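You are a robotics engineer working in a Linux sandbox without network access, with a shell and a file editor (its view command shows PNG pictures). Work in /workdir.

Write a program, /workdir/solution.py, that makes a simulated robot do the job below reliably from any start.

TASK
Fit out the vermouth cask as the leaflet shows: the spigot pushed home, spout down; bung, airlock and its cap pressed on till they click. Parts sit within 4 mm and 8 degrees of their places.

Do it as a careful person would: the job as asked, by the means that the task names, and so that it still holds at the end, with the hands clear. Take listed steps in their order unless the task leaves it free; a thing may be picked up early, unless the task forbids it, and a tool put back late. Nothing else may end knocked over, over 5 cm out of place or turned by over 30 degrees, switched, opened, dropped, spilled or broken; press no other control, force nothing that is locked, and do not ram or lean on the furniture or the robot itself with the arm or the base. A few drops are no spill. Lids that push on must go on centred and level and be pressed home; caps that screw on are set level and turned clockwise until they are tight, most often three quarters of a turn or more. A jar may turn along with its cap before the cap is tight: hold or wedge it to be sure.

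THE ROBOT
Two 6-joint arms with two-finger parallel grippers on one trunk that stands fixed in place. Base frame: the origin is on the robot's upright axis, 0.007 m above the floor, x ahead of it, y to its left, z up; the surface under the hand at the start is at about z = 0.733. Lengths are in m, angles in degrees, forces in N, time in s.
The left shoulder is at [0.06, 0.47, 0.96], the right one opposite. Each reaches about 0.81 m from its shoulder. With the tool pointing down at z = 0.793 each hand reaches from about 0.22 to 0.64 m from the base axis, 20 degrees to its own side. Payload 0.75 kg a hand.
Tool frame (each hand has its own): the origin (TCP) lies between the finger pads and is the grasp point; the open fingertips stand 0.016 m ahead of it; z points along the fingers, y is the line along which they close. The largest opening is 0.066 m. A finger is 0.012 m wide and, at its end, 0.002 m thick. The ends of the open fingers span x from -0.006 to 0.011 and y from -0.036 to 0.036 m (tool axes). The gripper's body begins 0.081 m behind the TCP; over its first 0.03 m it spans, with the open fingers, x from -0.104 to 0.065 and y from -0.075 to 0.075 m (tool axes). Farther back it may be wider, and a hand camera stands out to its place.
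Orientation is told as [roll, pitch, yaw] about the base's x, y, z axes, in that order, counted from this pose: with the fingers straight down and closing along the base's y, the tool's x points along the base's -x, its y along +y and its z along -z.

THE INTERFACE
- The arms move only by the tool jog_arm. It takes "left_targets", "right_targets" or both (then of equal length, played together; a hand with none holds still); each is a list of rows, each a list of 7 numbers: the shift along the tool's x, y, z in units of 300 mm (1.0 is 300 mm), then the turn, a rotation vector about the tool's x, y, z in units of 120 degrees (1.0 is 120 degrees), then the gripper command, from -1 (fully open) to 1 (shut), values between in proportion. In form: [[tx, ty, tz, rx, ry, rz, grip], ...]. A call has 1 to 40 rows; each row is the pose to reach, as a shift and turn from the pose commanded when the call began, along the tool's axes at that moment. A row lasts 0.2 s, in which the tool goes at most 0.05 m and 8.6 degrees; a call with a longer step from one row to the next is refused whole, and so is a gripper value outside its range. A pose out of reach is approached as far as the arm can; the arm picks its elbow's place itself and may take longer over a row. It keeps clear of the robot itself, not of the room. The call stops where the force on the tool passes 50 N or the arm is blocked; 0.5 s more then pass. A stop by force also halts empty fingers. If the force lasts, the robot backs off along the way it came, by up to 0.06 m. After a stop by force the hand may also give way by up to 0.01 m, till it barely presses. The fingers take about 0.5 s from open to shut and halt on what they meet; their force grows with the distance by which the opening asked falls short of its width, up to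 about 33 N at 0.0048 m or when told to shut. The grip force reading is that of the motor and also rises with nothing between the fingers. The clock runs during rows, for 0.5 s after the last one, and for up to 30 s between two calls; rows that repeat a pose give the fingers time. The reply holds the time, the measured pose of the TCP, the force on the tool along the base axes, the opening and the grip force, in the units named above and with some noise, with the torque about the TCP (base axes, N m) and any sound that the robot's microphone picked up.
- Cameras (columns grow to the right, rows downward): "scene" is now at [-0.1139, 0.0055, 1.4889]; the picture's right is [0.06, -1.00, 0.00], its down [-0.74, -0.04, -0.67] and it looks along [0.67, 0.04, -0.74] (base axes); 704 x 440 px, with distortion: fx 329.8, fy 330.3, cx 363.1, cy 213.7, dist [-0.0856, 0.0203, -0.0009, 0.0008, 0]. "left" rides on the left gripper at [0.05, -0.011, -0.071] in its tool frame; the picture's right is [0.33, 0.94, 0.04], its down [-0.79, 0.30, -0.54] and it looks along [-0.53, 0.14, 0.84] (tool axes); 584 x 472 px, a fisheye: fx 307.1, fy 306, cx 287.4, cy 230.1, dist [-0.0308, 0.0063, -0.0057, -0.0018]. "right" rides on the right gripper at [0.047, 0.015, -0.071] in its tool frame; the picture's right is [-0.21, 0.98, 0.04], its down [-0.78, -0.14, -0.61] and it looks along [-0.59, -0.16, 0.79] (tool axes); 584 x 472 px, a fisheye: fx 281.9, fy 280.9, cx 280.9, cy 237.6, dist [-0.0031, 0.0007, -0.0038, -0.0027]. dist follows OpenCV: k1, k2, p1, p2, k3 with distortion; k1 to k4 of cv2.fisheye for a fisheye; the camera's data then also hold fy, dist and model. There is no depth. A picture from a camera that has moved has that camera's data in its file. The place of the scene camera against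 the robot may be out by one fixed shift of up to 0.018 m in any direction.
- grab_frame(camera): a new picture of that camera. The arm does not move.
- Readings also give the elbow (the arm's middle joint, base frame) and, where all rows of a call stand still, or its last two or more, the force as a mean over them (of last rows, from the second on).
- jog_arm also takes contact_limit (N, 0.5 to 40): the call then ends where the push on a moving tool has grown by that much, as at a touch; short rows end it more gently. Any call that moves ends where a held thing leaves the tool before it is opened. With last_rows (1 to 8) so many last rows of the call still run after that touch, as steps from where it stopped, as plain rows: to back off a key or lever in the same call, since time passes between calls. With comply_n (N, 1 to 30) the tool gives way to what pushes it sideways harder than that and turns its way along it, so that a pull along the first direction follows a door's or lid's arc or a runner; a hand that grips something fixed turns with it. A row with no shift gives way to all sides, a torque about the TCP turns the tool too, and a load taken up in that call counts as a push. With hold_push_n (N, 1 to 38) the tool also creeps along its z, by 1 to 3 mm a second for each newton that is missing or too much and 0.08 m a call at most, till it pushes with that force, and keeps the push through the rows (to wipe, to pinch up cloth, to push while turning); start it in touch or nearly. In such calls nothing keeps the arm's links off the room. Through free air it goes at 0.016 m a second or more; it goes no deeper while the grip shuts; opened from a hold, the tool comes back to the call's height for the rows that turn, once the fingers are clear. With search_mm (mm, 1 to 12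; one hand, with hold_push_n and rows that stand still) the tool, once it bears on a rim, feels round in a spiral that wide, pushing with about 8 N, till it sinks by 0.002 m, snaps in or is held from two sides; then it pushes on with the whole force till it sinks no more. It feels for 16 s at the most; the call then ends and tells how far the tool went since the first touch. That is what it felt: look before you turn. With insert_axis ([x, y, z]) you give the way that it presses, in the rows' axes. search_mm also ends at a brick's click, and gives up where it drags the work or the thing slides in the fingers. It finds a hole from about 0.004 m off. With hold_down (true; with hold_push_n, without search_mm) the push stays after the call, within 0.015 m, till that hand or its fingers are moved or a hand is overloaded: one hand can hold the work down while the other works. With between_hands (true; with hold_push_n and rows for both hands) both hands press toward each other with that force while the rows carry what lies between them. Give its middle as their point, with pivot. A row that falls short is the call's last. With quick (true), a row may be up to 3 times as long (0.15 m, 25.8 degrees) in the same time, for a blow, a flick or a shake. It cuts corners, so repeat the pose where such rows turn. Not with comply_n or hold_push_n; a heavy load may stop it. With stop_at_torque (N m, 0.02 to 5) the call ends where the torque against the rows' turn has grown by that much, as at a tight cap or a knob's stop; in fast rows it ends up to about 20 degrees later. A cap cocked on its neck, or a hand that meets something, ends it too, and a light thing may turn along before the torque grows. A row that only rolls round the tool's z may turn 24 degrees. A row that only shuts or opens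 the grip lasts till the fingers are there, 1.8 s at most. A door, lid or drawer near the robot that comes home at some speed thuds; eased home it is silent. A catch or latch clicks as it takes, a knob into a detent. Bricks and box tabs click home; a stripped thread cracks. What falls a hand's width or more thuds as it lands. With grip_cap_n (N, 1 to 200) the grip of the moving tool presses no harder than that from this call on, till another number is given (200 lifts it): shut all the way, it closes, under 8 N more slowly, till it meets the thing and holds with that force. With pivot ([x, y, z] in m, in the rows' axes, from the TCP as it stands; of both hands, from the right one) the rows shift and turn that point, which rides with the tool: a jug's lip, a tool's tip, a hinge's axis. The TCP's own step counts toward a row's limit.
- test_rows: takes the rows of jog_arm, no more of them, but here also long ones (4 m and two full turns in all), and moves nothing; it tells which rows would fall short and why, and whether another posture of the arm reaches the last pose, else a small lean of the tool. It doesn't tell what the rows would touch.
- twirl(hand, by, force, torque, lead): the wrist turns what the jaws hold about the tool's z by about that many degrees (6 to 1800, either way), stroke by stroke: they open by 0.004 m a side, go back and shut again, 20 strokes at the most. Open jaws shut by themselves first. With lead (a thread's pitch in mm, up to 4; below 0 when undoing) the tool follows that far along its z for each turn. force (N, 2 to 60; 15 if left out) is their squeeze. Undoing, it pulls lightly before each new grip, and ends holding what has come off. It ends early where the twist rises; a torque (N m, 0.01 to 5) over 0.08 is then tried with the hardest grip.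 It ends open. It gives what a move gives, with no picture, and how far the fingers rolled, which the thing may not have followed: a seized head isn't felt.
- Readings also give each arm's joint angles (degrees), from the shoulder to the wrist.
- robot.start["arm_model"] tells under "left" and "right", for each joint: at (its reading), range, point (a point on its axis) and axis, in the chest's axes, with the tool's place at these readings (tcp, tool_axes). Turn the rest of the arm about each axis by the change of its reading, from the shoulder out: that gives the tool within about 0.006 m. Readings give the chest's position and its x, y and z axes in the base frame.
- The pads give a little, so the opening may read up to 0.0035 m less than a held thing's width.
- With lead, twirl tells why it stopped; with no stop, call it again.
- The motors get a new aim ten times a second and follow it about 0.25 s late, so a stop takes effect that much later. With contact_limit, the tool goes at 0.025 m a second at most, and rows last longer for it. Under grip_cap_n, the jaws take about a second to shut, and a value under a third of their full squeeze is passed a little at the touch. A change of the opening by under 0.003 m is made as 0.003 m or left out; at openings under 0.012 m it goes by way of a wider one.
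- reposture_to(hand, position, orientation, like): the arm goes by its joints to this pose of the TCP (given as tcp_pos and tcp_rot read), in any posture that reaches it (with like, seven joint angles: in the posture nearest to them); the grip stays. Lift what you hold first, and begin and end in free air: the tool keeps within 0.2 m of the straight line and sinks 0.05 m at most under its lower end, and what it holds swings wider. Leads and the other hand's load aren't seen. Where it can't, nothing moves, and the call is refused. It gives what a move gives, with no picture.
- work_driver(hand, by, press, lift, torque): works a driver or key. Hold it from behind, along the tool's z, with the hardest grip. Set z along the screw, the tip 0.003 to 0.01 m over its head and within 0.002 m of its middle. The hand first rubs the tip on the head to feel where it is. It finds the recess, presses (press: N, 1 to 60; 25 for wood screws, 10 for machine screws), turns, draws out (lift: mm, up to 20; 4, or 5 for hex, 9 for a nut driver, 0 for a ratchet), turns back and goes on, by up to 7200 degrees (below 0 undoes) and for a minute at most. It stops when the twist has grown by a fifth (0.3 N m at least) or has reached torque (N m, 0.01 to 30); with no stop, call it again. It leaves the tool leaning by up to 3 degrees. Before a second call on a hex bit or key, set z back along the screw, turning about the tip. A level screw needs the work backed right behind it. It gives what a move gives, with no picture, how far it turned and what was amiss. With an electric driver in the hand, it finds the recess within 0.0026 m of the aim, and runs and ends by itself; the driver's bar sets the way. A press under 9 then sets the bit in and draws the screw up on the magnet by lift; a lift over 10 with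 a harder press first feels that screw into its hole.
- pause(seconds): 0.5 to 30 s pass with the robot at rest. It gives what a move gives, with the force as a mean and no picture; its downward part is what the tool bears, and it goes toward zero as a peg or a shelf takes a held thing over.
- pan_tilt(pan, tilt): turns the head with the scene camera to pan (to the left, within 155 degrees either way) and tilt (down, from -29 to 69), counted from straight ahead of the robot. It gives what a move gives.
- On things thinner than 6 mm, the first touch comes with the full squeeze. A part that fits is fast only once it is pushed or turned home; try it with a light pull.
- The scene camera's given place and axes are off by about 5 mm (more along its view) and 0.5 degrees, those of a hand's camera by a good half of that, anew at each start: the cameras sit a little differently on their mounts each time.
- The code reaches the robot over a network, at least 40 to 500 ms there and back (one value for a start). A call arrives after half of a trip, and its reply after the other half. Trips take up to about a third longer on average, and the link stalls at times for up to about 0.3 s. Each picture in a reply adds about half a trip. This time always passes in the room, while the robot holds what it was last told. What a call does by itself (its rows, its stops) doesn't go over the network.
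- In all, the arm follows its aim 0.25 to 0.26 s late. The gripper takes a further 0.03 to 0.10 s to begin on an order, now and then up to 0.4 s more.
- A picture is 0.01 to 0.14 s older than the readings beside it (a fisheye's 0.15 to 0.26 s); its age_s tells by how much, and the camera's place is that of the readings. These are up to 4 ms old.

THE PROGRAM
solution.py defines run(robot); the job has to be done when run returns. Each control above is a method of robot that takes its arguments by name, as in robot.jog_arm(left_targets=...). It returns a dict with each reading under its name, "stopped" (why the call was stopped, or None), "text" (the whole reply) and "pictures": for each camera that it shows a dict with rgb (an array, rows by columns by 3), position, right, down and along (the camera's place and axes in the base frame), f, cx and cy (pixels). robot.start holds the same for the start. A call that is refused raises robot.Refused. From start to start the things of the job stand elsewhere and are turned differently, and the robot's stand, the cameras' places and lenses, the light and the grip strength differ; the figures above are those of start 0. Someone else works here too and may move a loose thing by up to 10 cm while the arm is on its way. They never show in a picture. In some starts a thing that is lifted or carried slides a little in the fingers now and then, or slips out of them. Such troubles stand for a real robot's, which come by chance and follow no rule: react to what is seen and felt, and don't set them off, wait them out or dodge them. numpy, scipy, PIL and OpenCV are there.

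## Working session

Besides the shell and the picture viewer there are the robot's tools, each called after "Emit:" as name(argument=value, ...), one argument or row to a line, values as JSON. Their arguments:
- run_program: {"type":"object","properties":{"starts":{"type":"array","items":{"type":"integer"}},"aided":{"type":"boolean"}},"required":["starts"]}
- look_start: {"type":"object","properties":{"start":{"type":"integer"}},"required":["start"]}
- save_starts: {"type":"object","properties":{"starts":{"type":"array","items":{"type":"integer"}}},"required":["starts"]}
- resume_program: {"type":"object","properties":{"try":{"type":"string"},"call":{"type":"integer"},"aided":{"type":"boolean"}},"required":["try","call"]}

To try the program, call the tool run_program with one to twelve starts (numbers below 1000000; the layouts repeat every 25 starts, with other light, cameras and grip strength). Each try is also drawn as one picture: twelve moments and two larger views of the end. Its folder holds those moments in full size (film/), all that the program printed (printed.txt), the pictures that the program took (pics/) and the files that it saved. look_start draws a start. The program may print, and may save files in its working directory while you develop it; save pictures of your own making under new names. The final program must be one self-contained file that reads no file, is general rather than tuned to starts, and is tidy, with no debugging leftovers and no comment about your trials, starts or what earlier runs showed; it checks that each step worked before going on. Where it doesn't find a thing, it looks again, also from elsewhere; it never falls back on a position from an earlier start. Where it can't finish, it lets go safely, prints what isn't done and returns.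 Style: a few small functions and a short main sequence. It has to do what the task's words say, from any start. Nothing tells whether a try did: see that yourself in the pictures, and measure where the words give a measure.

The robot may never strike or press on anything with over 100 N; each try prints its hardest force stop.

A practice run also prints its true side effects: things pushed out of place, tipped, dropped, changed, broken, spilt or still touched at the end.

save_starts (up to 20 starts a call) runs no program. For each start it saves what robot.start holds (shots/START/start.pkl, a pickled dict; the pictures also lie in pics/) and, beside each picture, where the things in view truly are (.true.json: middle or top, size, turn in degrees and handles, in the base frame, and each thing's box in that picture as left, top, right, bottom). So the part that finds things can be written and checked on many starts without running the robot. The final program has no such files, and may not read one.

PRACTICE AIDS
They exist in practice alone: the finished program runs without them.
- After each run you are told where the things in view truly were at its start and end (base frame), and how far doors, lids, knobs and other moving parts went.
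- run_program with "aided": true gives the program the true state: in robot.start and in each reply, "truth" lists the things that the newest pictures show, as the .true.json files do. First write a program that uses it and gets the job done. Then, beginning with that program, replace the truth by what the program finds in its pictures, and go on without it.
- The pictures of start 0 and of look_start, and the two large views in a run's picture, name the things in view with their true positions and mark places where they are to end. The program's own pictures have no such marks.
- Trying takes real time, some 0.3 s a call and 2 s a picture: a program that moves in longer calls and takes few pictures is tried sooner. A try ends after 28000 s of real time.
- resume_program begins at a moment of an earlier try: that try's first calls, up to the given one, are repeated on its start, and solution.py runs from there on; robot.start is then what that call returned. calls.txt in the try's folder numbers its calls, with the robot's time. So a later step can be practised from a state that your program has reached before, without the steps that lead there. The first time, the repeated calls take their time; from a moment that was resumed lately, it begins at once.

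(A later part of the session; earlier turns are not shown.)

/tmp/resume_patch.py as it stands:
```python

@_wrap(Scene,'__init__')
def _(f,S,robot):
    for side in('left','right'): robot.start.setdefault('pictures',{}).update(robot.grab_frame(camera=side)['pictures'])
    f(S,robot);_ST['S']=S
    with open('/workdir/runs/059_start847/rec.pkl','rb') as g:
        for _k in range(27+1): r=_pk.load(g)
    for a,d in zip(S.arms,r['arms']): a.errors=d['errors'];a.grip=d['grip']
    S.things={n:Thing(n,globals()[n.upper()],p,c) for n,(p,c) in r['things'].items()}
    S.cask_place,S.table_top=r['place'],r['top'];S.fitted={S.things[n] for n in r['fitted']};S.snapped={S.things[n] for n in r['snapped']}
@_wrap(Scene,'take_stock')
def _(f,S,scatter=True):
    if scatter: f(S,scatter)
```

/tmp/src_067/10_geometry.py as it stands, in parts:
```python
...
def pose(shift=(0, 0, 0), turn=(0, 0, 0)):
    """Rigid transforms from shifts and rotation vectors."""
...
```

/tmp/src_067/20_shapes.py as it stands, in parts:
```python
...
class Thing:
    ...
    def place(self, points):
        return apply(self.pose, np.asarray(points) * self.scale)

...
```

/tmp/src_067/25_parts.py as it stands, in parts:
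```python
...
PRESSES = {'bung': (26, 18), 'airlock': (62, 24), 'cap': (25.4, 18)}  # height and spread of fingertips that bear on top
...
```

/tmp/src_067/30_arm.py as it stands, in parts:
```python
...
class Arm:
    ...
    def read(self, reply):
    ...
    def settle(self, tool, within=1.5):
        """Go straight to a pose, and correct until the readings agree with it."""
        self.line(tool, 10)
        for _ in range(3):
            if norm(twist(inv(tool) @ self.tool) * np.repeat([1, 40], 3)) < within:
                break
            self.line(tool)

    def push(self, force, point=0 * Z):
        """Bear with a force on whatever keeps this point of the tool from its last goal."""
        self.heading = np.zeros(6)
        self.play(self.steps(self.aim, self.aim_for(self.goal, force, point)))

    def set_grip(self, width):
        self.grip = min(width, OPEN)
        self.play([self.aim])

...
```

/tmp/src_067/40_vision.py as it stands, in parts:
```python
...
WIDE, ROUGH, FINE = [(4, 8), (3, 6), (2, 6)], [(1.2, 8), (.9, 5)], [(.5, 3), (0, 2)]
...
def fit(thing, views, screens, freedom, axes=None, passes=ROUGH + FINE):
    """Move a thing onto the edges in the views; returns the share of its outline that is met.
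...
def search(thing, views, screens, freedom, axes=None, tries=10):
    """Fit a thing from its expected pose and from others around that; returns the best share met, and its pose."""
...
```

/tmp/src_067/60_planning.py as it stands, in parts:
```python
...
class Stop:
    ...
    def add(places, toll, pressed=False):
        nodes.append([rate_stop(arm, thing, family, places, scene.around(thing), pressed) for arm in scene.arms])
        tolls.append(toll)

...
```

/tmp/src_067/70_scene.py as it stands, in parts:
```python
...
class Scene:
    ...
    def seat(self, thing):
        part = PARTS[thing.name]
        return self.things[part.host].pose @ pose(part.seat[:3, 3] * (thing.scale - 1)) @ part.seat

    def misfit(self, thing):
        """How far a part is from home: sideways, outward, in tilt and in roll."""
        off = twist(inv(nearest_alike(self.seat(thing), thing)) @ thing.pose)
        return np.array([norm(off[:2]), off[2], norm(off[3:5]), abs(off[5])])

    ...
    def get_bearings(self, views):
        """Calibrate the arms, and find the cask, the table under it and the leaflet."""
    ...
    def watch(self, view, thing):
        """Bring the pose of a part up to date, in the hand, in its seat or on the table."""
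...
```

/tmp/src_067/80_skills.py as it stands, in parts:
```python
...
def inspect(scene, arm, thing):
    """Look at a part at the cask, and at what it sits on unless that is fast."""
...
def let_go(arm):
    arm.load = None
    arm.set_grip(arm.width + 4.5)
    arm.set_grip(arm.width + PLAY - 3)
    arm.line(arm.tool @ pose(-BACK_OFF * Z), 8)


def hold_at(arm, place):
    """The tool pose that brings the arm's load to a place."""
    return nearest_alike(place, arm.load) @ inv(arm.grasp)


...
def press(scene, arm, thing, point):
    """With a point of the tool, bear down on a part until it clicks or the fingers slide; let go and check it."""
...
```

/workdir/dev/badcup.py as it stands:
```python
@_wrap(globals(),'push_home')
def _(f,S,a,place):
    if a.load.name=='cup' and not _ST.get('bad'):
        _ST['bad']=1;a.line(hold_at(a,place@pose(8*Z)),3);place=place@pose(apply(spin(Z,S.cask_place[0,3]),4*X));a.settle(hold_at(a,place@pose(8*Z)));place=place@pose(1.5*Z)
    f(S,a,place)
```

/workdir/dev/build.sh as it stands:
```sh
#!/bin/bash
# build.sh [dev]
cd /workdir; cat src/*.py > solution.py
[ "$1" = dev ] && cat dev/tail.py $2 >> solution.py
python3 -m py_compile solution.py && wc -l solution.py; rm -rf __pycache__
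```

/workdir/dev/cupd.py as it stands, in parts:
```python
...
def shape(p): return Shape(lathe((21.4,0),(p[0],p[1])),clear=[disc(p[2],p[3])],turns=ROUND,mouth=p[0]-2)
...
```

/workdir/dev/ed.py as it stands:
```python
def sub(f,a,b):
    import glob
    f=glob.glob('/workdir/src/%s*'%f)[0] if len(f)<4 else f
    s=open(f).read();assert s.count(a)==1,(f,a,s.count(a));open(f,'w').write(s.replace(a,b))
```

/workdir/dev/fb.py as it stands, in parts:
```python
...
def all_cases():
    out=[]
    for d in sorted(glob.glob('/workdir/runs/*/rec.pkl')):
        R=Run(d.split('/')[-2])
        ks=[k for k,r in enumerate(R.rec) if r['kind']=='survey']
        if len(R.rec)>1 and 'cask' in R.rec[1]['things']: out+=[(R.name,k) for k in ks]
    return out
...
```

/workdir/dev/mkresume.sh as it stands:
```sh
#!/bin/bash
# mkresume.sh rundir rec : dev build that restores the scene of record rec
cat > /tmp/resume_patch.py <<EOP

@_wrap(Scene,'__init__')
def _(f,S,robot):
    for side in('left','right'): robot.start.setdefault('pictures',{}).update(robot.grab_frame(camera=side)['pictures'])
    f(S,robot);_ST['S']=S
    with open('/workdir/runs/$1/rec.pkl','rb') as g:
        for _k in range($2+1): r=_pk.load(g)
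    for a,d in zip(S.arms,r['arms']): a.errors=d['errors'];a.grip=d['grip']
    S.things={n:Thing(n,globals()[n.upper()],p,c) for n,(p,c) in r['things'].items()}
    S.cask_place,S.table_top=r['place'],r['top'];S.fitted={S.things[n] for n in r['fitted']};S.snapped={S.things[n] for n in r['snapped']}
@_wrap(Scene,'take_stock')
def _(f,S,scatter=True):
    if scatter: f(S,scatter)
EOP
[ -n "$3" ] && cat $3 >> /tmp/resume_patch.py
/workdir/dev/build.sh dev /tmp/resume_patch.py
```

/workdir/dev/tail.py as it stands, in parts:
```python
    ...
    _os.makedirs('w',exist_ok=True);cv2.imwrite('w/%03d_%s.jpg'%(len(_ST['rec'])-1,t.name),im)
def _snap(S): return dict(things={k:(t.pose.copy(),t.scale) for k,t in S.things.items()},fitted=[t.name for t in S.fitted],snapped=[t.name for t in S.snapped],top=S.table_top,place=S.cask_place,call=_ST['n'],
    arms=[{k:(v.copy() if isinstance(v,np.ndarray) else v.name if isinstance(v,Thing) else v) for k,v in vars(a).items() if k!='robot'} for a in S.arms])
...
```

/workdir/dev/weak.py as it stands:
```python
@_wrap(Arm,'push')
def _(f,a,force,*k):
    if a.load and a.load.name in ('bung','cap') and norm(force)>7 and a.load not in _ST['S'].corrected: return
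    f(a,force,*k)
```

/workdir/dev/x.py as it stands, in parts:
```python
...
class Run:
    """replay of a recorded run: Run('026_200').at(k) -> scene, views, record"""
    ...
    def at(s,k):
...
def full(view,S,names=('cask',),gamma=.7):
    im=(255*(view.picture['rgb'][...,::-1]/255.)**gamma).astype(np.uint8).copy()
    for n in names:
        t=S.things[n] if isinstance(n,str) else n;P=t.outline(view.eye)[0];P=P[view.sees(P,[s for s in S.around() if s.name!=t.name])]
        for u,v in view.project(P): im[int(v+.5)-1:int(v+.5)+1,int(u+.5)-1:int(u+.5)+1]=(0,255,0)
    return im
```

View /workdir/dev/v.jpg

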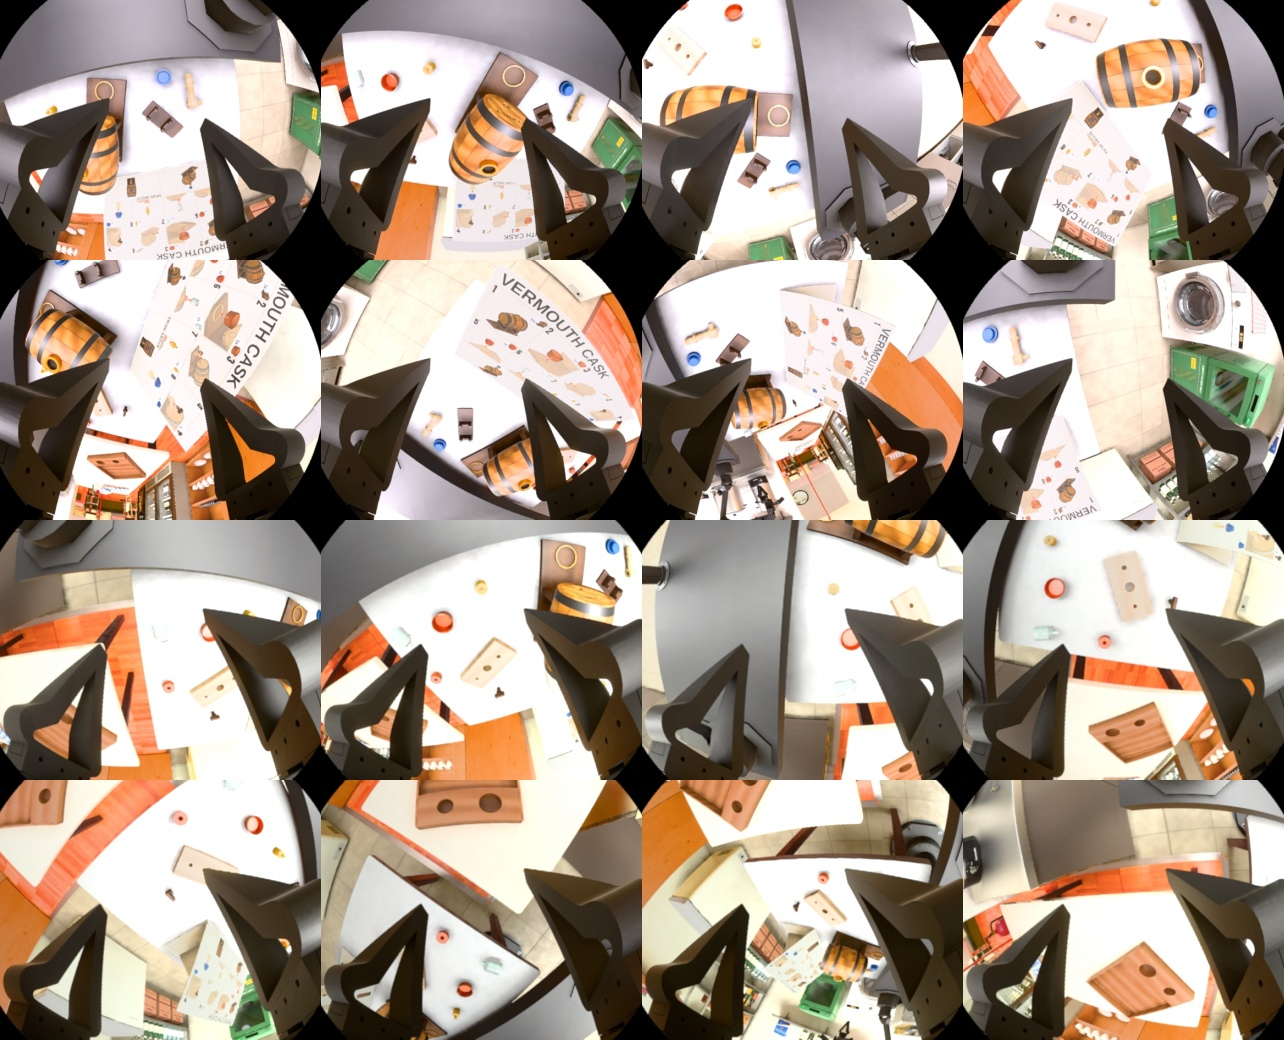

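```bash
cd /workdir/dev; cat > g1.py <<'E'
from x import *
import x
def best_fit(options, views, screens, freedom):
    scores = [fit(option, views, screens, freedom, passes=WIDE + ROUGH + FINE) for option in options]
    print(options[0].name,np.round(np.array(scores)*100))
    return options[np.argmax(scores)]
x.best_fit=best_fit
for k in (0,1):
    S,V,r=Run(sys.argv[1]).at(k)
    S.get_bearings(V)
    print(S.things['leaflet'].pose[:3,3],S.things['leaflet'].scale,S.things['cask'].pose[:3,3],S.things['cask'].scale)
ims=[cv2.resize(full(v,S,('cask','leaflet'),gamma=2),None,fx=.8,fy=.8,interpolation=cv2.INTER_AREA) for v in [V[i] for i in (0,3,4,5,6,12)]]
cv2.imwrite('v.jpg',np.vstack([np.hstack(ims[i:i+3]) for i in range(0,6,3)]))
E
python g1.py 067_954
```

```text
cask [23. 76. 76. 23. 17. 30. 21. 18. 23. 18. 11. 11. 13. 14. 13. 10. 12. 11. 13. 12. 13. 13. 13. 13. 10. 13. 13. 14. 15. 16.]
leaflet [23. 23. 40. 40. 40. 40. 21.]
[514.8 272.1 739.5] 0.9555667580899305 [380.6 119.6 740.4] 0.9485220803795171
cask [25. 76. 76. 23. 18. 30. 20. 21. 24. 21. 12. 12. 10. 12. 12. 11. 12. 12. 14. 14. 12. 12. 13. 15. 15. 12. 12. 12. 12. 11.]
leaflet [27. 27. 27. 42. 42. 42. 42.]
[515.5 272.5 739.7] 0.9526812561802164 [380.4 120.  740. ] 0.9486030190176976
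```

View /workdir/dev/v.jpg

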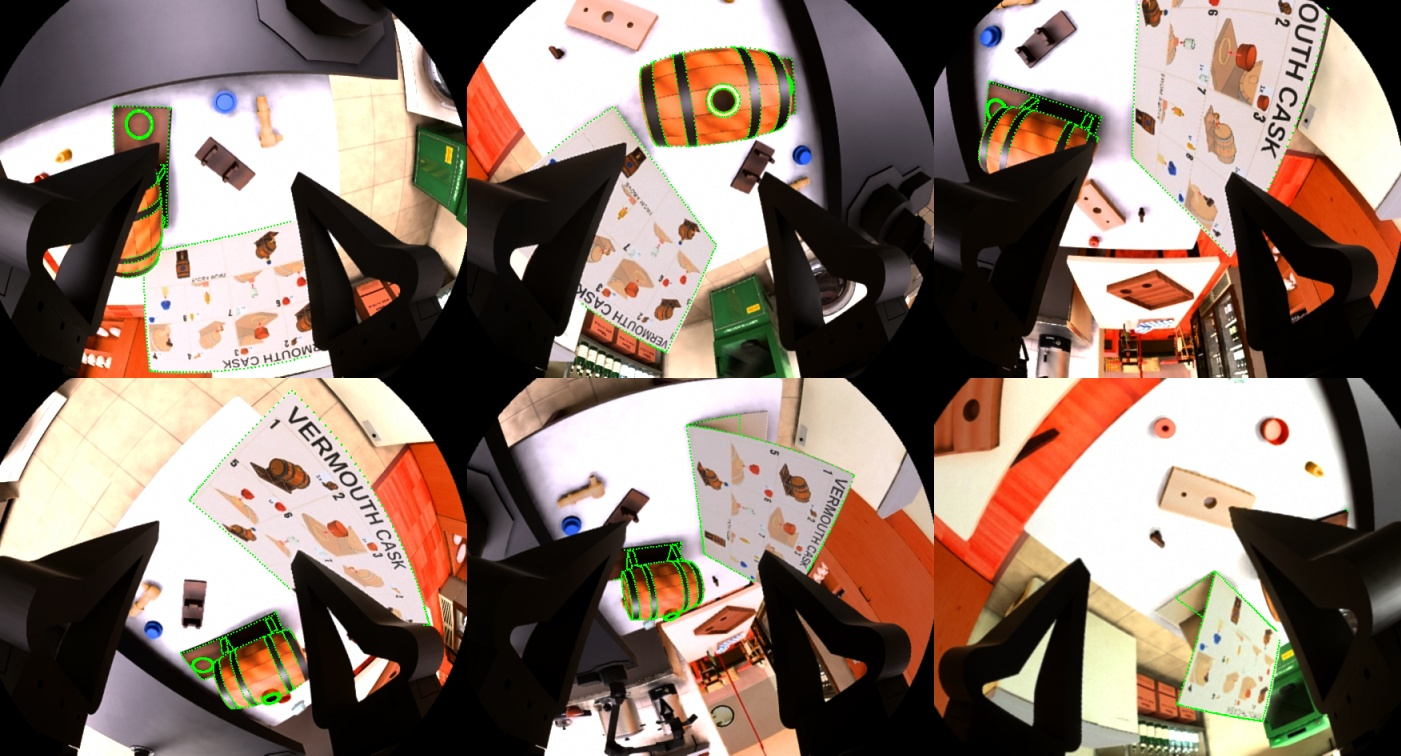

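```bash
cd /workdir/dev; nproc; ls ../runs/*/rec.pkl | wc -l; cat > g2.py <<'E'
from x import *
import x
from multiprocessing import Pool
out={}
def best_fit(options, views, screens, freedom):
    scores = np.array([fit(option, views, screens, freedom, passes=WIDE + ROUGH + FINE) for option in options])
    b=options[np.argmax(scores)];wrong=[s for s,o in zip(scores,options) if norm(o.place(o.shape.corners)-b.place(b.shape.corners),axis=1).max()>12]
    out[b.name]=(round(scores.max()*100),round(100*max(wrong,default=0)),len(options)-len(wrong))
    return b
x.best_fit=best_fit
def job(name):
    try:
        S,V,r=Run(name).at(0)
        if r['kind']!='survey' or S.things: return
        S.get_bearings(V)
        return name,dict(out)
    except Exception as e: return name,repr(e)
names={}
for d in sorted(glob.glob('/workdir/runs/*/rec.pkl')):
    n=d.split('/')[-2]
    if int(n[:3])>=40: names.setdefault(n.split('start')[1],n)
with Pool(os.cpu_count()) as p: R=[r for r in p.map(job,list(names.values())[-70:]) if r]
for n,r in sorted([r for r in R if isinstance(r[1],dict)],key=lambda r:r[1]['leaflet'][0]): print(n[9:],*r['cask'],'|',*r['leaflet'],end=' ;; ')
print([r for r in R if not isinstance(r[1],dict)])
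E
time python g2.py
```

```text
2
159
Still running in the background as job /tmp/bash_jobs.1000/dfeab1012526 (pid 20084).
```

```bash
cd /workdir; awk -F'[][ ]' '$2>=255 && $2<=300' runs/067_start949/log.txt | cut -c1-200; sed -n 270,290p runs/067_start949/calls.txt | cut -c1-200
```

```text
[255 584s]   push 18 F [13.8 11.4 18.6] [ 0.5 -0.1 -0.2 -0.1  0.2  0.2] w 34.3
[256 586s]   push 24 F [ 9.5  8.  18. ] [  2.    4.7 -14.3   1.3  -0.5   0.3] w 34.0
[257 588s]   push 0 F [-6.2 -5.7 -4.4] [  1.2   4.7 -11.6   0.9  -0.7   0.2] w 34.0
[261 594s]   cask [0.82] [-0.1 -0.3  0.  -0.  -0.   0.2]
[261 594s]   watch#48 airlock seat [0.34, 0.38, 0.41] [-1.1 -2.8 11.7 -0.8  0.7  0.2] misfit [-0.   1.6  0.   0.1 -0.   0.4]
[261 594s] VISIT#49 airlock left cost 1.2 tilt 30 h 42 w 35.9 at [455.  40. 928.] q [ -42.   28.   72.  -18.   55. -144.]
[269 619s]   cask [0.82] [ 0.1 -0.2 -0.2  0.  -0.  -0.1]
[269 619s]   watch#50 airlock seat [0.8, 0.75, 0.56] [-0.  -0.6  2.   1.3  0.3  0.3] misfit [-0.   1.   2.   1.4  0.3 -0.4]
[273 626s]   settle 2 [ 0.2  0.3  0.7 -0.1 -0.  -0. ] F [ 15.2 -14.2   4.2]
[275 630s]   push 6 F [ 4.5 -3.4  4.2] w 22.7
[276 631s]   push 12 F [ 1.5 -0.7  8.5] w 22.7
[277 633s]   push 18 F [ 8.  -8.  19.5] w 22.7
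[278 634s]   push 24 F [ 15.6 -12.4  28.9] w 22.4
[279 636s]    TEXT jog_arm ['heard: snap']
[279 636s]   push 30 F [ 16.3 -14.3  33. ] w 21.6
[280 638s]   push 0 F [-4.7  4.9 -3.3] w 22.7
[284 650s] SETBACK the left arm fell short ['press', 'let_go', 'line', 'follow'] [26.5, 51.8]
270 621.6 s jog_arm
271 623.3 s jog_arm
272 624.8 s jog_arm
273 626.4 s jog_arm
274 628.3 s jog_arm
275 629.8 s jog_arm
276 631.4 s jog_arm
277 632.9 s jog_arm
278 634.5 s jog_arm
279 636.1 s jog_arm
280 637.8 s jog_arm
281 639.6 s jog_arm
282 646.8 s jog_arm
283 649.3 s jog_arm
284 650.5 s reposture_to
285 651.6 s reposture_to
286 656.6 s jog_arm
287 661.3 s jog_arm
288 662.5 s reposture_to
289 665.8 s jog_arm
290 668.0 s jog_arm
```

```bash
cd /workdir; cat runs/0[4-6]*/log.txt | grep -o "heard[^']*" | sort | uniq -c; python - <<'E'
import glob,re,collections
C=collections.Counter()
for f in sorted(glob.glob('runs/0[4-6]*/log.txt')):
    L=open(f).read().split('\n');part=None;mode=None
    for i,l in enumerate(L):
        m=re.search(r'(VISIT|INSERT|SET_DOWN)#\d+ (\w+)',l)
        if m: mode,part=m.groups()
        if 'heard' in l and ('snap' in l or 'click' in l):
            n=L[i+1];same=n.split()[0]==l.split()[0]
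            C[(mode,part,' '.join(n.split()[2:4]) if 'push' in n else n.split()[2].split('#')[0],same)]+=1
for k,v in sorted(C.items()): print(*k,v,end='; ')
E
grep -n "snapped\|heard_click" src/* dev/mock.py dev/x.py dev/tail.py dev/mkresume.sh dev/badcup.py dev/weak.py dev/stress*.py | cut -c1-110
```

```text
    339 heard: snap
      2 heard: thud
INSERT airlock push 0 False 1; INSERT airlock push 12 True 23; INSERT airlock push 18 True 17; INSERT airlock push 24 True 33; INSERT airlock push 30 True 27; INSERT airlock push 36 True 1; INSERT airlock push 6 True 7; INSERT bung SETBACK stopped False 4; INSERT bung push 0 False 3; INSERT bung push 12 True 6; INSERT bung push 18 True 9; INSERT bung push 24 True 24; INSERT bung push 30 True 43; INSERT bung push 36 True 8; INSERT bung push 42 True 2; INSERT bung push 6 True 2; INSERT cap SETBACK stopped False 1; INSERT cap cask False 1; INSERT cap push 0 False 1; INSERT cap push 12 True 17; INSERT cap push 18 True 22; INSERT cap push 24 True 25; INSERT cap push 30 True 25; INSERT cap push 36 True 6; INSERT cap push 42 True 1; INSERT cap push 6 True 6; VISIT airlock push 30 True 3; VISIT airlock push 36 True 2; VISIT bung push 12 True 1; VISIT bung push 24 True 2; VISIT bung push 30 True 6; VISIT bung push 36 True 4; VISIT cap push 18 True 1; VISIT cap push 24 True 2; VISIT cap push 30 True 1; VISIT cap push 36 True 2; src/30_arm.py:31:        self.load, self.grasp, self.heard_click = None, None, False
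src/30_arm.py:107:        self.heard_click |= any(line.startswith('heard') and ('snap' in line or 'click' in l
src/70_scene.py:19:        self.things, self.fitted, self.snapped, self.corrected, self.letdowns = {}, set(), 
src/70_scene.py:51:        return thing in self.snapped if PARTS[thing.name].snaps else (np.abs(self.misfit(th
src/80_skills.py:33:    arm.load, arm.grasp, arm.heard_click = thing, inv(arm.tool) @ thing.pose, False
src/80_skills.py:88:            if not arm.heard_click and apply(arm.tool_at(arm.goal) - arm.tool, point)[2] <
src/80_skills.py:92:    if arm.heard_click:
src/80_skills.py:93:        scene.snapped.add(thing)
src/80_skills.py:95:    if thing in scene.snapped:
src/80_skills.py:107:    arm.heard_click = False
dev/mock.py:19:    def push(a,f,p=0): a.heard_click=True
dev/mock.py:34:    for a in S.arms: a.heard_click=0;a.grip=OPEN;a.reading=a.postures(pose((300,400*a.sign,1070
dev/x.py:63:    S.things={k:Thing(k,shape_of(k),*p) for k,p in s3[n][1].items()};S.table_top=pickle.load(open(
dev/x.py:73:        S.fitted={S.things[n] for n in r['fitted']};S.snapped={S.things[n] for n in r['snapped']};
dev/tail.py:33:def _snap(S): return dict(things={k:(t.pose.copy(),t.scale) for k,t in S.things.items()},fitted
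dev/mkresume.sh:13:    S.cask_place,S.table_top=r['place'],r['top'];S.fitted={S.things[n] for n in r['fitted']
```

```bash
cat /tmp/bash_jobs.1000/dfeab1012526/stdout /tmp/bash_jobs.1000/dfeab1012526/stderr; cat /workdir/dev/mock.py
```

```text
2
159
954 76 30 2 | 40 23 4 ;; 935 76 27 3 | 55 30 3 ;; 761 78 23 3 | 61 40 4 ;; 825 77 64 2 | 64 43 4 ;; 900 77 63 2 | 64 42 4 ;; 730 77 36 3 | 65 43 4 ;; 768 79 63 3 | 65 46 3 ;; 923 78 64 2 | 65 48 3 ;; 729 80 33 2 | 66 40 4 ;; 828 79 64 2 | 66 46 4 ;; 736 77 24 3 | 67 44 4 ;; 943 78 62 3 | 67 47 3 ;; 700 78 64 2 | 68 43 4 ;; 701 80 63 2 | 68 43 3 ;; 718 78 28 3 | 68 43 4 ;; 767 76 59 2 | 68 42 4 ;; 929 77 58 2 | 68 44 4 ;; 724 78 64 2 | 69 47 3 ;; 705 77 33 2 | 69 47 4 ;; 772 79 63 3 | 69 56 3 ;; 1004 76 57 2 | 69 44 4 ;; 703 80 27 2 | 70 48 4 ;; 833 82 37 2 | 70 42 3 ;; 911 79 25 2 | 70 48 4 ;; 930 75 32 2 | 70 46 4 ;; 722 74 57 3 | 71 57 4 ;; 712 78 63 3 | 71 47 4 ;; 720 75 62 3 | 71 42 3 ;; 748 78 62 2 | 71 46 3 ;; 710 77 28 3 | 72 58 3 ;; 834 77 61 3 | 72 57 3 ;; 839 81 61 3 | 72 44 3 ;; 849 77 62 2 | 72 48 3 ;; 419 78 35 2 | 73 44 4 ;; 770 77 62 2 | 73 53 3 ;; 847 79 29 3 | 73 62 2 ;; 971 77 59 3 | 73 56 2 ;; 739 81 33 3 | 74 47 4 ;; 764 78 58 3 | 74 44 4 ;; 774 79 64 3 | 74 57 3 ;; 836 77 26 3 | 74 52 3 ;; 848 78 62 2 | 74 45 3 ;; 949 74 60 2 | 74 48 3 ;; 838 79 26 3 | 75 50 4 ;; 840 80 29 2 | 75 47 3 ;; 939 80 61 3 | 75 44 4 ;; 717 79 36 2 | 76 46 3 ;; 771 78 26 3 | 76 53 4 ;; 783 79 61 2 | 76 49 4 ;; 798 80 64 2 | 76 49 3 ;; 846 75 26 3 | 76 57 3 ;; 908 80 40 2 | 76 50 4 ;; 1001 80 63 2 | 76 44 3 ;; 707 77 43 2 | 77 49 4 ;; 738 80 27 3 | 77 51 4 ;; 813 79 32 3 | 77 50 4 ;; 313 82 65 3 | 77 50 4 ;; 826 80 64 3 | 77 45 4 ;; 932 79 25 2 | 77 50 4 ;; 946 77 57 3 | 77 48 3 ;; 706 80 43 2 | 78 55 2 ;; 773 79 64 2 | 78 51 3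 ;; 769 79 36 2 | 78 47 4 ;; 733 80 62 2 | 79 52 3 ;; 863 80 27 3 | 79 51 5 ;; 765 81 65 2 | 80 52 3 ;; 913 81 28 3 | 80 55 4 ;; 702 81 31 3 | 81 52 4 ;; 829 80 60 2 | 81 49 4 ;; 763 79 37 2 | 82 55 4 ;; []

real	16m47.298s
user	31m9.581s
sys	1m3.227s
# kinematic dry run of the skills on the stored layouts
from x import *
import x,traceback
from multiprocessing import Pool
def job(n,prep=None):
    S,V=lay_scene(n);log=[];cur={'t':None}
    if prep: prep(S)
    def follow(a,path):
        path=np.array(path);things=[t for t in S.around(a.load) if t is not cur['t']]
        g=clearance(a,path,a.width,things).min()
        if g<0: log.append('GAP%.0f'%g)
        if (path<JOINT_RANGE[0]-4*DEG).any() or (path>JOINT_RANGE[1]+4*DEG).any(): log.append('RANGE')
        if np.abs(np.diff(np.r_[[a.joints],path],axis=0)).max()>25*DEG: log.append('JUMP')
        a.reading=path[-1]-a.offset;a.goal=path[-1]
        if a.load: a.load.pose=a.tool@a.grasp
    def set_grip(a,w):
        a.grip=min(w,OPEN);a.width=a.grip if w else cur['w']
    Arm.follow=follow;Arm.reset_aim=lambda a:0;Arm.set_grip=set_grip;Arm.look=lambda a:None;Scene.watch=lambda *a,**k:0;Scene.spot_cask=lambda s,v,**k:s.things['cask'].pose
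    def push(a,f,p=0): a.heard_click=True
    Arm.push=push
    def take_(S,thing,stop):
        if cur['t'] is not thing: log.append('| '+thing.name[:3])
        cur['t']=thing;cur['w']=stop.width;T=thing.pose@stop.tool;log.append('%s%.0f/%.0f'%(stop.arm.side[0].upper(),stop.cost,np.arccos(-T[2,2]*.99999)/DEG));take0(S,thing,stop)
    def wrap(f,c):
        def g(scene,thing,stop):
            T=stop.place@stop.tool;log.append('%s%.0f'%(c,stop.cost)+('e%.0f'%(stop.lifted[2]/DEG) if c=='>' and PARTS[thing.name].snaps and stop.lifted[2]<55*DEG else ''));f(scene,thing,stop)
        return g
    def shift_(S,t,fam,place,*a):
        leg=shift0(S,t,fam,place,*a)
        if t.name=='cask':
            log.append('[want %.0f'%(inv(t.pose)@place)[0,3]+(' %s got %.0f cost %.1f+%.1f tilt %.0f h %.0f x%.0f]'%(leg[0].arm.side,(inv(t.pose)@leg[1].place)[0,3],leg[0].cost,leg[1].cost,np.arccos(-leg[0].tool[2,2]*.99999)/DEG,apply(leg[0].tool,16.5*Z)[2],np.sign(leg[0].tool[2,0])) if leg else ' NONE]'))
        return leg
    x.plan_shift=shift_;x.take=take_;x.insert=wrap(insert0,'>');x.set_down=wrap(down0,'_')
    for a in S.arms: a.heard_click=0;a.grip=OPEN;a.reading=a.postures(pose((300,400*a.sign,1070))@FINGERS_DOWN)[0]
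    t0=time.time()
    try: assemble(S)
    except Setback as e: log.append('FAIL '+str(e))
    print('%2d'%n,*log,'%.0fs'%(time.time()-t0),flush=True)
shift0=plan_shift;take0,insert0,down0=take,insert,set_down
if __name__=='__main__': Pool(2).map(job,[int(a) for a in sys.argv[1:]] or sorted(LAY),1)
```

```bash
cd /workdir/dev; cat > /tmp/e1.py <<'E'
from ed import sub
sub('20','''    scale: float = 1

''','''    scale: float = 1
    snapped: bool = False

''')
sub('30','self.load, self.grasp, self.heard_click = None, None, False','self.load, self.grasp, self.last_touched = None, None, None')
sub('30','''        self.heard_click |= any(line.startswith('heard') and ('snap' in line or 'click' in line)
                                for line in reply['text'].splitlines())
''','''        if self.last_touched and re.search('^heard.*(snap|click)', reply['text'], re.MULTILINE):
            self.last_touched.snapped = True
''')
sub('10','from contextlib import suppress','import re\nfrom contextlib import suppress')
sub('70','self.things, self.fitted, self.snapped, self.corrected, self.letdowns = {}, set(), set(), [], []','self.things, self.fitted, self.corrected, self.letdowns = {}, set(), [], []')
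sub('70','return thing in self.snapped if','return thing.snapped if')
sub('80','arm.load, arm.grasp, arm.heard_click = thing, inv(arm.tool) @ thing.pose, False','arm.load, arm.grasp, arm.last_touched = thing, inv(arm.tool) @ thing.pose, thing')
sub('80','''    scene.watch(view, thing)


def visit''','''    if thing.snapped:
        thing.pose = scene.seat(thing)
    else:
        scene.watch(view, thing)


def visit''')
sub('80','''def press(scene, arm, thing, point):
    """With a point of the tool, bear down on a part until it clicks or the fingers slide; let go and check it."""
''','''def press(arm, thing, point):
    """With a point of the tool, bear down on a part until it clicks or the fingers slide."""
''')
sub('80','if not arm.heard_click and apply','if not thing.snapped and apply')
sub('80','''        arm.push(0 * Z)
    let_go(arm)
    if arm.heard_click:
        scene.snapped.add(thing)
    inspect(scene, arm, thing)
    if thing in scene.snapped:
        thing.pose = scene.seat(thing)
''','''        arm.push(0 * Z)
''')
sub('80','''    arm.heard_click = False
    arm.line(tool, 2)
    press(scene, arm, thing, tip)
''','''    arm.last_touched = thing
    arm.line(tool, 2)
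    press(arm, thing, tip)
    arm.line(pose(14 * Z) @ tool, 3)
    arm.set_grip(width)
    arm.line(lookout)
    inspect(scene, arm, thing)
''')
sub('80','''    height, spread = PRESSES[thing.name]
''','''    (height, spread), lookout, width = PRESSES[thing.name], arm.tool, arm.grip
''')
sub('80','''        arm.line(hold_at(arm, place), 3)
        return press(scene, arm, thing, arm.grasp[:3, 3])
    place = place @ pose((-1.5 if thing is spigot else 1) * Z)
    arm.line(hold_at(arm, place), 3)
    if thing.name == 'handle':
        place = scene.seat(spigot) @ pose((-1.5, 0, -3)) @ inv(spigot.pose) @ place
        arm.line(hold_at(arm, place), 2)
        spigot.pose = scene.seat(spigot)
    arm.settle(hold_at(arm, place), 2)
''','''        arm.line(hold_at(arm, place), 3)
        press(arm, thing, arm.grasp[:3, 3])
    else:
        place = place @ pose((-1.5 if thing is spigot else 1) * Z)
        arm.line(hold_at(arm, place), 3)
        if thing.name == 'handle':
            place = scene.seat(spigot) @ pose((-1.5, 0, -3)) @ inv(spigot.pose) @ place
            arm.line(hold_at(arm, place), 2)
            spigot.pose = scene.seat(spigot)
        arm.settle(hold_at(arm, place), 2)
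''')
sub('80','for _ in range(30):','for _ in range(30 - len(scene.corrected)):')
sub('50','''def best_fit(options, views, screens, freedom):
    """Of some rough guesses at a large thing, the one that can be fitted best."""''','''def best_fit(options, views, screens, freedom, least):
    """Of some rough guesses at a large thing, the one that can be fitted best."""''')
sub('50','if max(scores) < .45:','if max(scores) < least:')
sub('50','(50, 50, 0, 0, 0, 2, .1))','(50, 50, 0, 0, 0, 2, .1), least=.25)')
sub('50','(20, 20, 10, 0, 0, 10, .06))','(20, 20, 10, 0, 0, 10, .06), least=.45)')
E
PYTHONPATH=. python /tmp/e1.py; grep -n "fitted" ../src/*
```

```text
../src/10_geometry.py:5:fitted and checked by sight. Lengths are in mm, angles in radians, forces in N; poses
../src/25_parts.py:3:    """What a part looks like, and where and how it is fitted to its host."""
../src/50_finding.py:119:    """Of some rough guesses at a large thing, the one that can be fitted best."""
../src/70_scene.py:15:    """The arms, where everything is, and which parts are fitted."""
../src/70_scene.py:19:        self.things, self.fitted, self.corrected, self.letdowns = {}, set(), [], []
../src/70_scene.py:26:        """The scene as it would be with these parts fitted and the cask slid lengthwise to so far in front of its place."""
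../src/70_scene.py:48:        """Half of the limits is aimed for; a part gets more of them once it is fitted, or as it is corrected."""
../src/70_scene.py:49:        share = min(.9, .5 + .06 * self.corrected.count(thing) + .15 * (thing in self.fitted))
../src/70_scene.py:68:        others = [thing for thing in self.things.values() if thing.name in SOUGHT and thing not in self.fitted]
../src/70_scene.py:100:        """Look over the table and find everything that is not fitted yet."""
../src/70_scene.py:108:        known = [PLATFORM, cask, self.things['leaflet'], *self.fitted]
../src/70_scene.py:178:            self.fitted.discard(thing)
../src/80_skills.py:28:    scene.fitted.discard(thing)
../src/80_skills.py:208:        scene.fitted.update(scene.things[name] for name in PARTS if name not in scene.undone())
../src/80_skills.py:213:    """Move parts into the open that the fitted cask would hem in; if need be, draw it forward meanwhile."""
../src/80_skills.py:228:    if not scene.fitted:
../src/80_skills.py:255:    print('Not fitted: ' + ', '.join(scene.undone()) if scene.undone() else 'All parts are fitted.')
```

```bash
cd /workdir/dev; cat > /tmp/e1.py <<'E'
from ed import sub
sub('70','return part and (np.abs(self.misfit(thing))','return thing.snapped or part and (np.abs(self.misfit(thing))')
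E
PYTHONPATH=. python /tmp/e1.py
sed -i "s/S.snapped={S.things\[n\] for n in r\['snapped'\]}/[setattr(S.things[n],'snapped',True) for n in r['snapped']]/" x.py mkresume.sh
sed -i "s/snapped=\[t.name for t in S.snapped\]/snapped=[t.name for t in S.things.values() if t.snapped]/" tail.py
sed -i "s/def push(a,f,p=0): a.heard_click=True/def push(a,f,p=0): (a.last_touched or copy(PLATFORM)).snapped=a.last_touched and a.last_touched.name in PRESSES/; s/a.heard_click=0/a.last_touched=None/" mock.py
grep -n "snapped\|heard_click" *.py *.sh | cut -c1-60; ./mkresume.sh 067_start949 49
```

```text
mock.py:19:    def push(a,f,p=0): (a.last_touched or copy(PL
q4.py:6:        home=[tr(r) for r in R.rec if r['kind']=='wa
tail.py:33:def _snap(S): return dict(things={k:(t.pose.copy(
x.py:63:    S.things={k:Thing(k,shape_of(k),*p) for k,p in s
x.py:73:        S.fitted={S.things[n] for n in r['fitted']};
mkresume.sh:13:    S.cask_place,S.table_top=r['place'],r['to
1674 solution.py
```

Emit:
resume_program(
  try="067_start949",
  call=261,
)

```text
start 949: the program ran to its end; ended at 810 s after 98 calls; force stops 1, the hardest at 50 N; side effects: none; picture: runs/068_start949/film.png
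truly, at the start (base frame, m): vermouth cask middle [0.409, 0.057, 0.838], turned -102.0 degrees; wooden spigot middle [0.389, 0.144, 0.757], turned 164.0 degrees; spigot handle middle [0.316, -0.124, 0.764], turned -13.0 degrees; copper drip cup middle [0.518, 0.236, 0.758], turned 57.0 degrees; airlock float middle [0.37, -0.1, 0.769], turned 75.0 degrees; bored bung middle [0.457, -0.062, 0.757], turned -99.0 degrees; airlock body middle [0.298, -0.28, 0.763], turned -72.0 degrees; airlock cap middle [0.407, -0.305, 0.757], turned -156.0 degrees; fittings block middle [0.428, -0.181, 0.783], turned -96.0 degrees; tap rest middle [0.422, 0.32, 0.765], turned -45.0 degrees
truly, at the end (base frame, m): vermouth cask middle [0.409, 0.057, 0.838], turned -102.0 degrees; wooden spigot middle [0.345, 0.07, 0.812], turned -101.0 degrees; spigot handle middle [0.311, 0.077, 0.833], turned 78.0 degrees; copper drip cup middle [0.311, 0.077, 0.769], turned 143.0 degrees; airlock float middle [0.451, 0.048, 0.979], turned 128.0 degrees; bored bung middle [0.451, 0.048, 0.932], turned -116.0 degrees; airlock body middle [0.451, 0.048, 0.961], turned -117.0 degrees; airlock cap middle [0.451, 0.048, 0.998], turned -178.0 degrees; tap rest middle [0.422, 0.32, 0.765], turned -45.0 degrees; fittings block middle [0.428, -0.181, 0.783], turned -96.0 degrees
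All parts are fitted.
airL floR > capR > hanL | fitted 7 | real 189 cpu 11
```

```bash
cd /workdir; cut -c1-220 runs/068_start949/log.txt | head -60
```

```text
[4 598s] VISIT#0 airlock left cost 1.2 tilt 30 h 42 w 35.9 at [455.  40. 928.] q [ -42.   28.   72.  -18.   55. -144.]
[12 621s]   cask [0.81] [-0.2 -0.3 -0.2  0.  -0.  -0.1]
[12 621s]   watch#1 airlock seat [0.78, 0.77, 0.61] [ 0.1 -0.5  1.8  1.4  0.2 -0. ] misfit [0.1 1.1 1.8 1.5 0.2 0.4]
[16 629s]   settle 2 [ 0.1 -0.1 -0.  -0.2 -0.2  0.2] F [-10.4   8.4  -8. ]
[18 632s]   push 6 F [ 4.2 -3.5  3.7] w 22.7
[19 634s]   push 12 F [ 2.3 -1.3  9.1] w 22.4
[20 635s]   push 18 F [ 13.3 -11.4  22.4] w 22.4
[21 637s]   push 24 F [ 15.  -11.8  28.5] w 22.4
[22 638s]    TEXT jog_arm ['heard: snap']
[22 638s]   push 30 F [ 7.7 -7.  24.8] w 21.3
[23 640s]   push 0 F [-9.3  8.7 -5.8] w 22.7
[27 646s]   cask [0.83] [-0.3  0.1  0.1  0.  -0.   0. ]
[27 646s] VISIT#2 float right cost 1.9 tilt 40 h 46 w 8.5 at [ 372. -105.  744.] q [ 64.  29. 105. -56.  45. 109.]
[35 669s]   cask [0.53] [-0.2  0.4  0.2 -0.1  0.  -0. ]
[35 669s]   watch#3 float table [0.67, 0.66] [-0.   0.1  0.   0.   0.  -0.1]
[37 674s]   settle 1 [-0.3 -0.4 -1.3  0.2 -0.1 -0.2] F [ -6.5 -10.6   5.8]
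[38 675s]   width 7.3
[39 677s] INSERT#4 float right cost 5.1 tilt 40 h 46 w 8.5 at [455.  42. 952.] q [53. 34. 48. -3. 58.  6.]
[43 687s]   cask [0.83] [ 1.   0.4  0.  -0.   0.  -0. ]
[43 687s]   watch#5 float hand [0.68, 0.68] [-0.4 -0.3  0.1  0.4  0.4  0.3] misfit [-0.2 -0.5 54.9  0.3  0.3 -0.5]
[45 690s]   cask [0.84] [-0.1  0.2 -0.  -0.   0.  -0. ]
[45 690s]   watch#6 float hand [0.69, 0.69] [-0.2  0.2 -0.1 -0.2  0.   0.2] misfit [ 0.8  0.1 45.   0.1 -0.2  0.1]
[46 692s]   settle 1 [ 0.5 -0.  -0.4 -0.   0.2 -0.1] F [ 8.1  9.5 -1.7]
[48 695s]   cask [0.81] [ 0.2  0.   0.   0.  -0.  -0.1]
[48 695s]   watch#7 float hand [0.62, 0.64] [-0.1 -0.3  0.1  0.1 -0.4 -0.1] misfit [-0.2  0.  30.5 -0.1  0.1  0.4]
[50 701s]   settle 1 [-0.9  0.6 -0.5 -0.  -0.3 -0.2] F [-7.  -8.7 -1.2]
[54 707s]   cask [0.81] [-0.3  0.  -0.   0.   0.   0.1]
[54 707s]   watch#8 float seat [0.54, 0.54, 0.51] [-0.7  0.1 -2.   0.5  0.1 -0.3] misfit [ 0.   0.   0.1  0.2 -0.  -0.1]
[54 707s] VISIT#9 cap right cost 1.2 tilt 40 h 21 w 29.9 at [ 407. -311.  744.] q [  3.  24. 124.  63.  46.  48.]
[59 720s]   cask [0.0] [ 0.  0. -0.  0.  0. -0.]
[59 720s]   watch#10 cap table [0.76, 0.77] [ 0.   0.1  0.4 -0.   0.   0.3]
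[61 724s]   settle 1 [-0.6 -0.2  0.   0.   0.1 -0.1] F [-9.8 -1.9  7.1]
[62 726s]   width 26.2
[63 728s] INSERT#11 cap right cost 2.9 tilt 40 h 21 w 29.9 at [456.  42. 983.] q [ 49.  33.  56.  12.  53. 162.]
[67 738s]   cask [0.81] [-0.1 -0.2 -0.1 -0.   0.  -0.3]
[67 738s]   watch#12 cap hand [0.7, 0.71] [-0.2  1.1  0.1 -0.1  0.  -0.1] misfit [ 1.3  1.3 20.8  0.  -0.2  0.1]
[69 741s]   cask [0.81] [-0.2 -0.1  0.  -0.  -0.  -0.1]
[69 741s]   watch#13 cap hand [0.7, 0.69] [-0.1 -0.1 -0.3 -0.   0.1 -0. ] misfit [ 1.3 -0.5 12.  -0.  -0.1  0.2]
[72 747s]   settle 3 [-0.8 -0.2  0.9 -0.1  0.1  0.2] F [-16.  -18.1  -5.6]
[74 749s]   cask [0.82] [-0.3  0.3 -0.  -0.   0.   0.1]
[74 749s]   watch#14 cap hand [0.68, 0.68] [ 0.2  0.1 -0.  -0.3  0.4 -0.5] misfit [ 0.1  0.9  2.   0.9 -0.1  0. ]
[76 753s]   push 6 F [8.8 8.2 9.7] [ 0.2  0.3  1.8  0.3  0.1 -0. ] w 29.4
[77 755s]   push 12 F [ 7.8  9.7 13.9] [0.3 0.1 1.7 0.2 0.2 0.1] w 29.4
[78 756s]   push 18 F [14.  16.  21.9] [ 1.6 -1.3 -1.7 -0.2 -0.2  0.3] w 29.4
[79 758s]   push 24 F [ 7.2  8.5 22.1] [ 1.8 -1.3 -1.9 -0.2 -0.2  0.1] w 29.4
[80 760s]    TEXT jog_arm ['heard: snap']
[80 760s]   push 30 F [ 5.9  6.6 26.3] [ 2.5 -1.6 -2.8 -0.2 -0.4  0.2] w 29.4
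[81 761s]   push 0 F [-5.  -6.4 -3.8] [ 2.5 -1.6 -2.5 -0.2 -0.3  0.2] w 29.4
[85 767s]   cask [0.84] [ 0.3 -0.6  0.   0.   0.   0.2]
[85 767s] VISIT#15 handle left cost 1.1 tilt 1 h 29 w 31.7 at [315.  70. 815.] q [-58.  30.  87.   1.  63. 132.]
[94 795s]   cask [0.77] [-0.3  0.4 -0.   0.2  0.1  0.2]
[94 795s]   watch#16 spigot seat [0.48, 0.48, 0.43] [ 0.  -0.4 -0.2 -1.4  0.3  1.9] misfit [-0.2  0.3  0.2  0.1 -0.7  1.6]
[94 795s]   watch#17 handle seat [0.55, 0.6, 0.52] [-0.   0.   0.   0.  -0.  -0.1] misfit [ 0.4  0.3 -0.  -0.   0.1 -0.3]
[98 810s] END airL floR > capR > hanL fitted 7
```

```bash
cd /workdir/dev; ./mkresume.sh 059_start833 55
```

```text
1674 solution.py
```

Emit:
resume_program(
  try="059_start833",
  call=370,
)

```text
start 833: the program ran to its end; ended at 1082 s after 115 calls; force stops 0; side effects: none; picture: runs/069_start833/film.png
truly, at the start (base frame, m): vermouth cask middle [0.405, 0.203, 0.84], turned -91.0 degrees; wooden spigot middle [0.508, 0.491, 0.749], turned -39.0 degrees; spigot handle middle [0.289, -0.095, 0.756], turned -59.0 degrees; copper drip cup middle [0.325, 0.411, 0.749], turned -138.0 degrees; airlock float middle [0.371, 0.069, 0.762], turned -144.0 degrees; bored bung middle [0.431, -0.207, 0.749], turned 3.0 degrees; airlock body middle [0.593, 0.025, 0.755], turned 49.0 degrees; airlock cap middle [0.366, -0.214, 0.749], turned -87.0 degrees; fittings block middle [0.497, -0.112, 0.747], turned -45.0 degrees; tap rest middle [0.418, 0.379, 0.757], turned -136.0 degrees
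truly, at the end (base frame, m): vermouth cask middle [0.404, 0.203, 0.84], turned -91.0 degrees; wooden spigot middle [0.33, 0.205, 0.811], turned -91.0 degrees; spigot handle middle [0.291, 0.206, 0.835], turned -89.0 degrees; copper drip cup middle [0.293, 0.206, 0.762], turned 104.0 degrees; airlock float middle [0.454, 0.201, 1.001], turned 139.0 degrees; bored bung middle [0.454, 0.202, 0.948], turned -3.0 degrees; airlock body middle [0.454, 0.202, 0.98], turned 88.0 degrees; airlock cap middle [0.454, 0.202, 1.022], turned 146.0 degrees; tap rest middle [0.418, 0.379, 0.757], turned -136.0 degrees
All parts are fitted.
airL floL > capR _ capL > hanL | fitted 7 | real 264 cpu 30
```

Emit:
save_starts(
  starts=[2000,2001,2002,2003,2004,2005,2006,2007,2008,2009,2010,2011,2012,2013,2014,2015,2017,2018,2019,2020],
)

```text
shots/2000: start.pkl, pics/000_scene.true.json, pics/000_right.true.json, pics/000_left.true.json
shots/2001: start.pkl, pics/000_scene.true.json, pics/000_right.true.json, pics/000_left.true.json
shots/2002: start.pkl, 
shots/2003: start.pkl, pics/000_scene.true.json, pics/000_right.true.json, pics/000_left.true.json
shots/2004: start.pkl, pics/000_scene.true.json, pics/000_right.true.json, pics/000_left.true.json
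shots/2005: start.pkl, pics/000_scene.true.json, pics/000_right.true.json, pics/000_left.true.json
shots/2006: start.pkl, pics/000_scene.true.json, pics/000_right.true.json, pics/000_left.true.json
shots/2007: start.pkl, pics/000_scene.true.json, pics/000_right.true.json, pics/000_left.true.json
shots/2008: start.pkl, pics/000_scene.true.json, pics/000_right.true.json, pics/000_left.true.json
shots/2009: start.pkl, pics/000_scene.true.json, pics/000_right.true.json, pics/000_left.true.json
shots/2010: start.pkl, pics/000_scene.true.json, pics/000_right.true.json, pics/000_left.true.json
shots/2011: start.pkl, pics/000_scene.true.json, pics/000_right.true.json, pics/000_left.true.json
shots/2012: start.pkl, pics/000_scene.true.json, pics/000_right.true.json, pics/000_left.true.json
shots/2013: start.pkl, pics/000_scene.true.json, pics/000_right.true.json, pics/000_left.true.json
shots/2014: start.pkl, pics/000_scene.true.json, pics/000_right.true.json, pics/000_left.true.json
shots/2015: start.pkl, pics/000_scene.true.json, pics/000_right.true.json, pics/000_left.true.json
shots/2017: start.pkl, pics/000_scene.true.json, pics/000_right.true.json, pics/000_left.true.json
shots/2018: start.pkl, pics/000_scene.true.json, pics/000_right.true.json, pics/000_left.true.json
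shots/2019: start.pkl, pics/000_scene.true.json, pics/000_right.true.json, pics/000_left.true.json
shots/2020: start.pkl, pics/000_scene.true.json, pics/000_right.true.json, pics/000_left.true.json
```

```bash
cd /workdir/dev; cp -r ../src /tmp/src_069; ./build.sh dev; cat > expo.py <<'E'
import glob,cv2,numpy as np
R={}
for d in glob.glob('/workdir/runs/*/pics')+glob.glob('/workdir/shots/*/pics'):
    n=int(d.split('/')[-2].split('start')[-1])
    if n in R: continue
    o=[]
    for s in('left','right'):
        f=sorted(glob.glob(d+'/000_%s.png'%s))
        if not f: break
        im=cv2.imread(f[0]);h,w=im.shape[:2];yy,xx=np.mgrid[:h,:w];m=(np.hypot(xx-w/2,yy-h/2)<280)&(yy<260)
        g=im.astype(np.float32).mean(2);noise=np.median(np.abs(g-cv2.blur(g,(3,3)))[m&(g<240)]);sharp=np.percentile(np.abs(cv2.Laplacian(cv2.GaussianBlur(g,(0,0),.7),-1))[m],99.5)/np.percentile(np.abs(cv2.Laplacian(cv2.GaussianBlur(g,(0,0),2),-1))[m],99.5)
        o.append(((im.min(2)>248)[m].mean(),np.percentile(g[m],80),noise,sharp))
    if len(o)==2: R[n]=np.array(o)
print(len(R))
for k,name,sg in((0,'sat',-1),(1,'dark',1),(2,'noise',-1),(3,'blur',1)):
    print(name,*['%d(%d):%.2f/%.2f'%(n,n%25,*R[n][:,k]) for n in sorted(R,key=lambda n:(sg*R[n][:,k]).sum())[:10]],'median',np.median([r[:,k] for r in R.values()]).round(2))
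E
python expo.py
```

```text
1661 solution.py
255
sat 954(4):0.18/0.31 2012(12):0.00/0.20 111(11):0.00/0.14 2017(17):0.00/0.13 11(11):0.07/0.00 522(22):0.00/0.07 1007(7):0.06/0.00 18(18):0.00/0.05 805(5):0.05/0.00 617(17):0.05/0.00 median 0.0
dark 807(7):114.67/132.33 400(0):149.00/123.33 2018(18):139.00/135.00 798(23):156.67/121.00 913(13):142.67/142.33 22(22):145.67/145.00 719(19):166.33/127.67 1001(1):158.00/136.00 606(6):149.67/145.33 614(14):145.67/152.00 median 185.0
noise 729(4):1.52/1.22 404(4):1.52/1.22 817(17):1.22/1.41 765(15):1.41/1.22 720(20):1.22/1.37 405(5):1.30/1.30 15(15):1.44/1.15 114(14):1.30/1.26 522(22):1.26/1.30 2010(10):1.30/1.26 median 0.78
blur 27(2):3.00/2.93 12(12):2.92/3.17 812(12):3.23/3.03 406(6):2.88/3.47 767(17):3.30/3.16 2020(20):3.43/3.09 715(15):2.92/3.69 104(4):2.82/3.80 949(24):2.96/3.67 401(1):3.61/3.03 median 4.09
```

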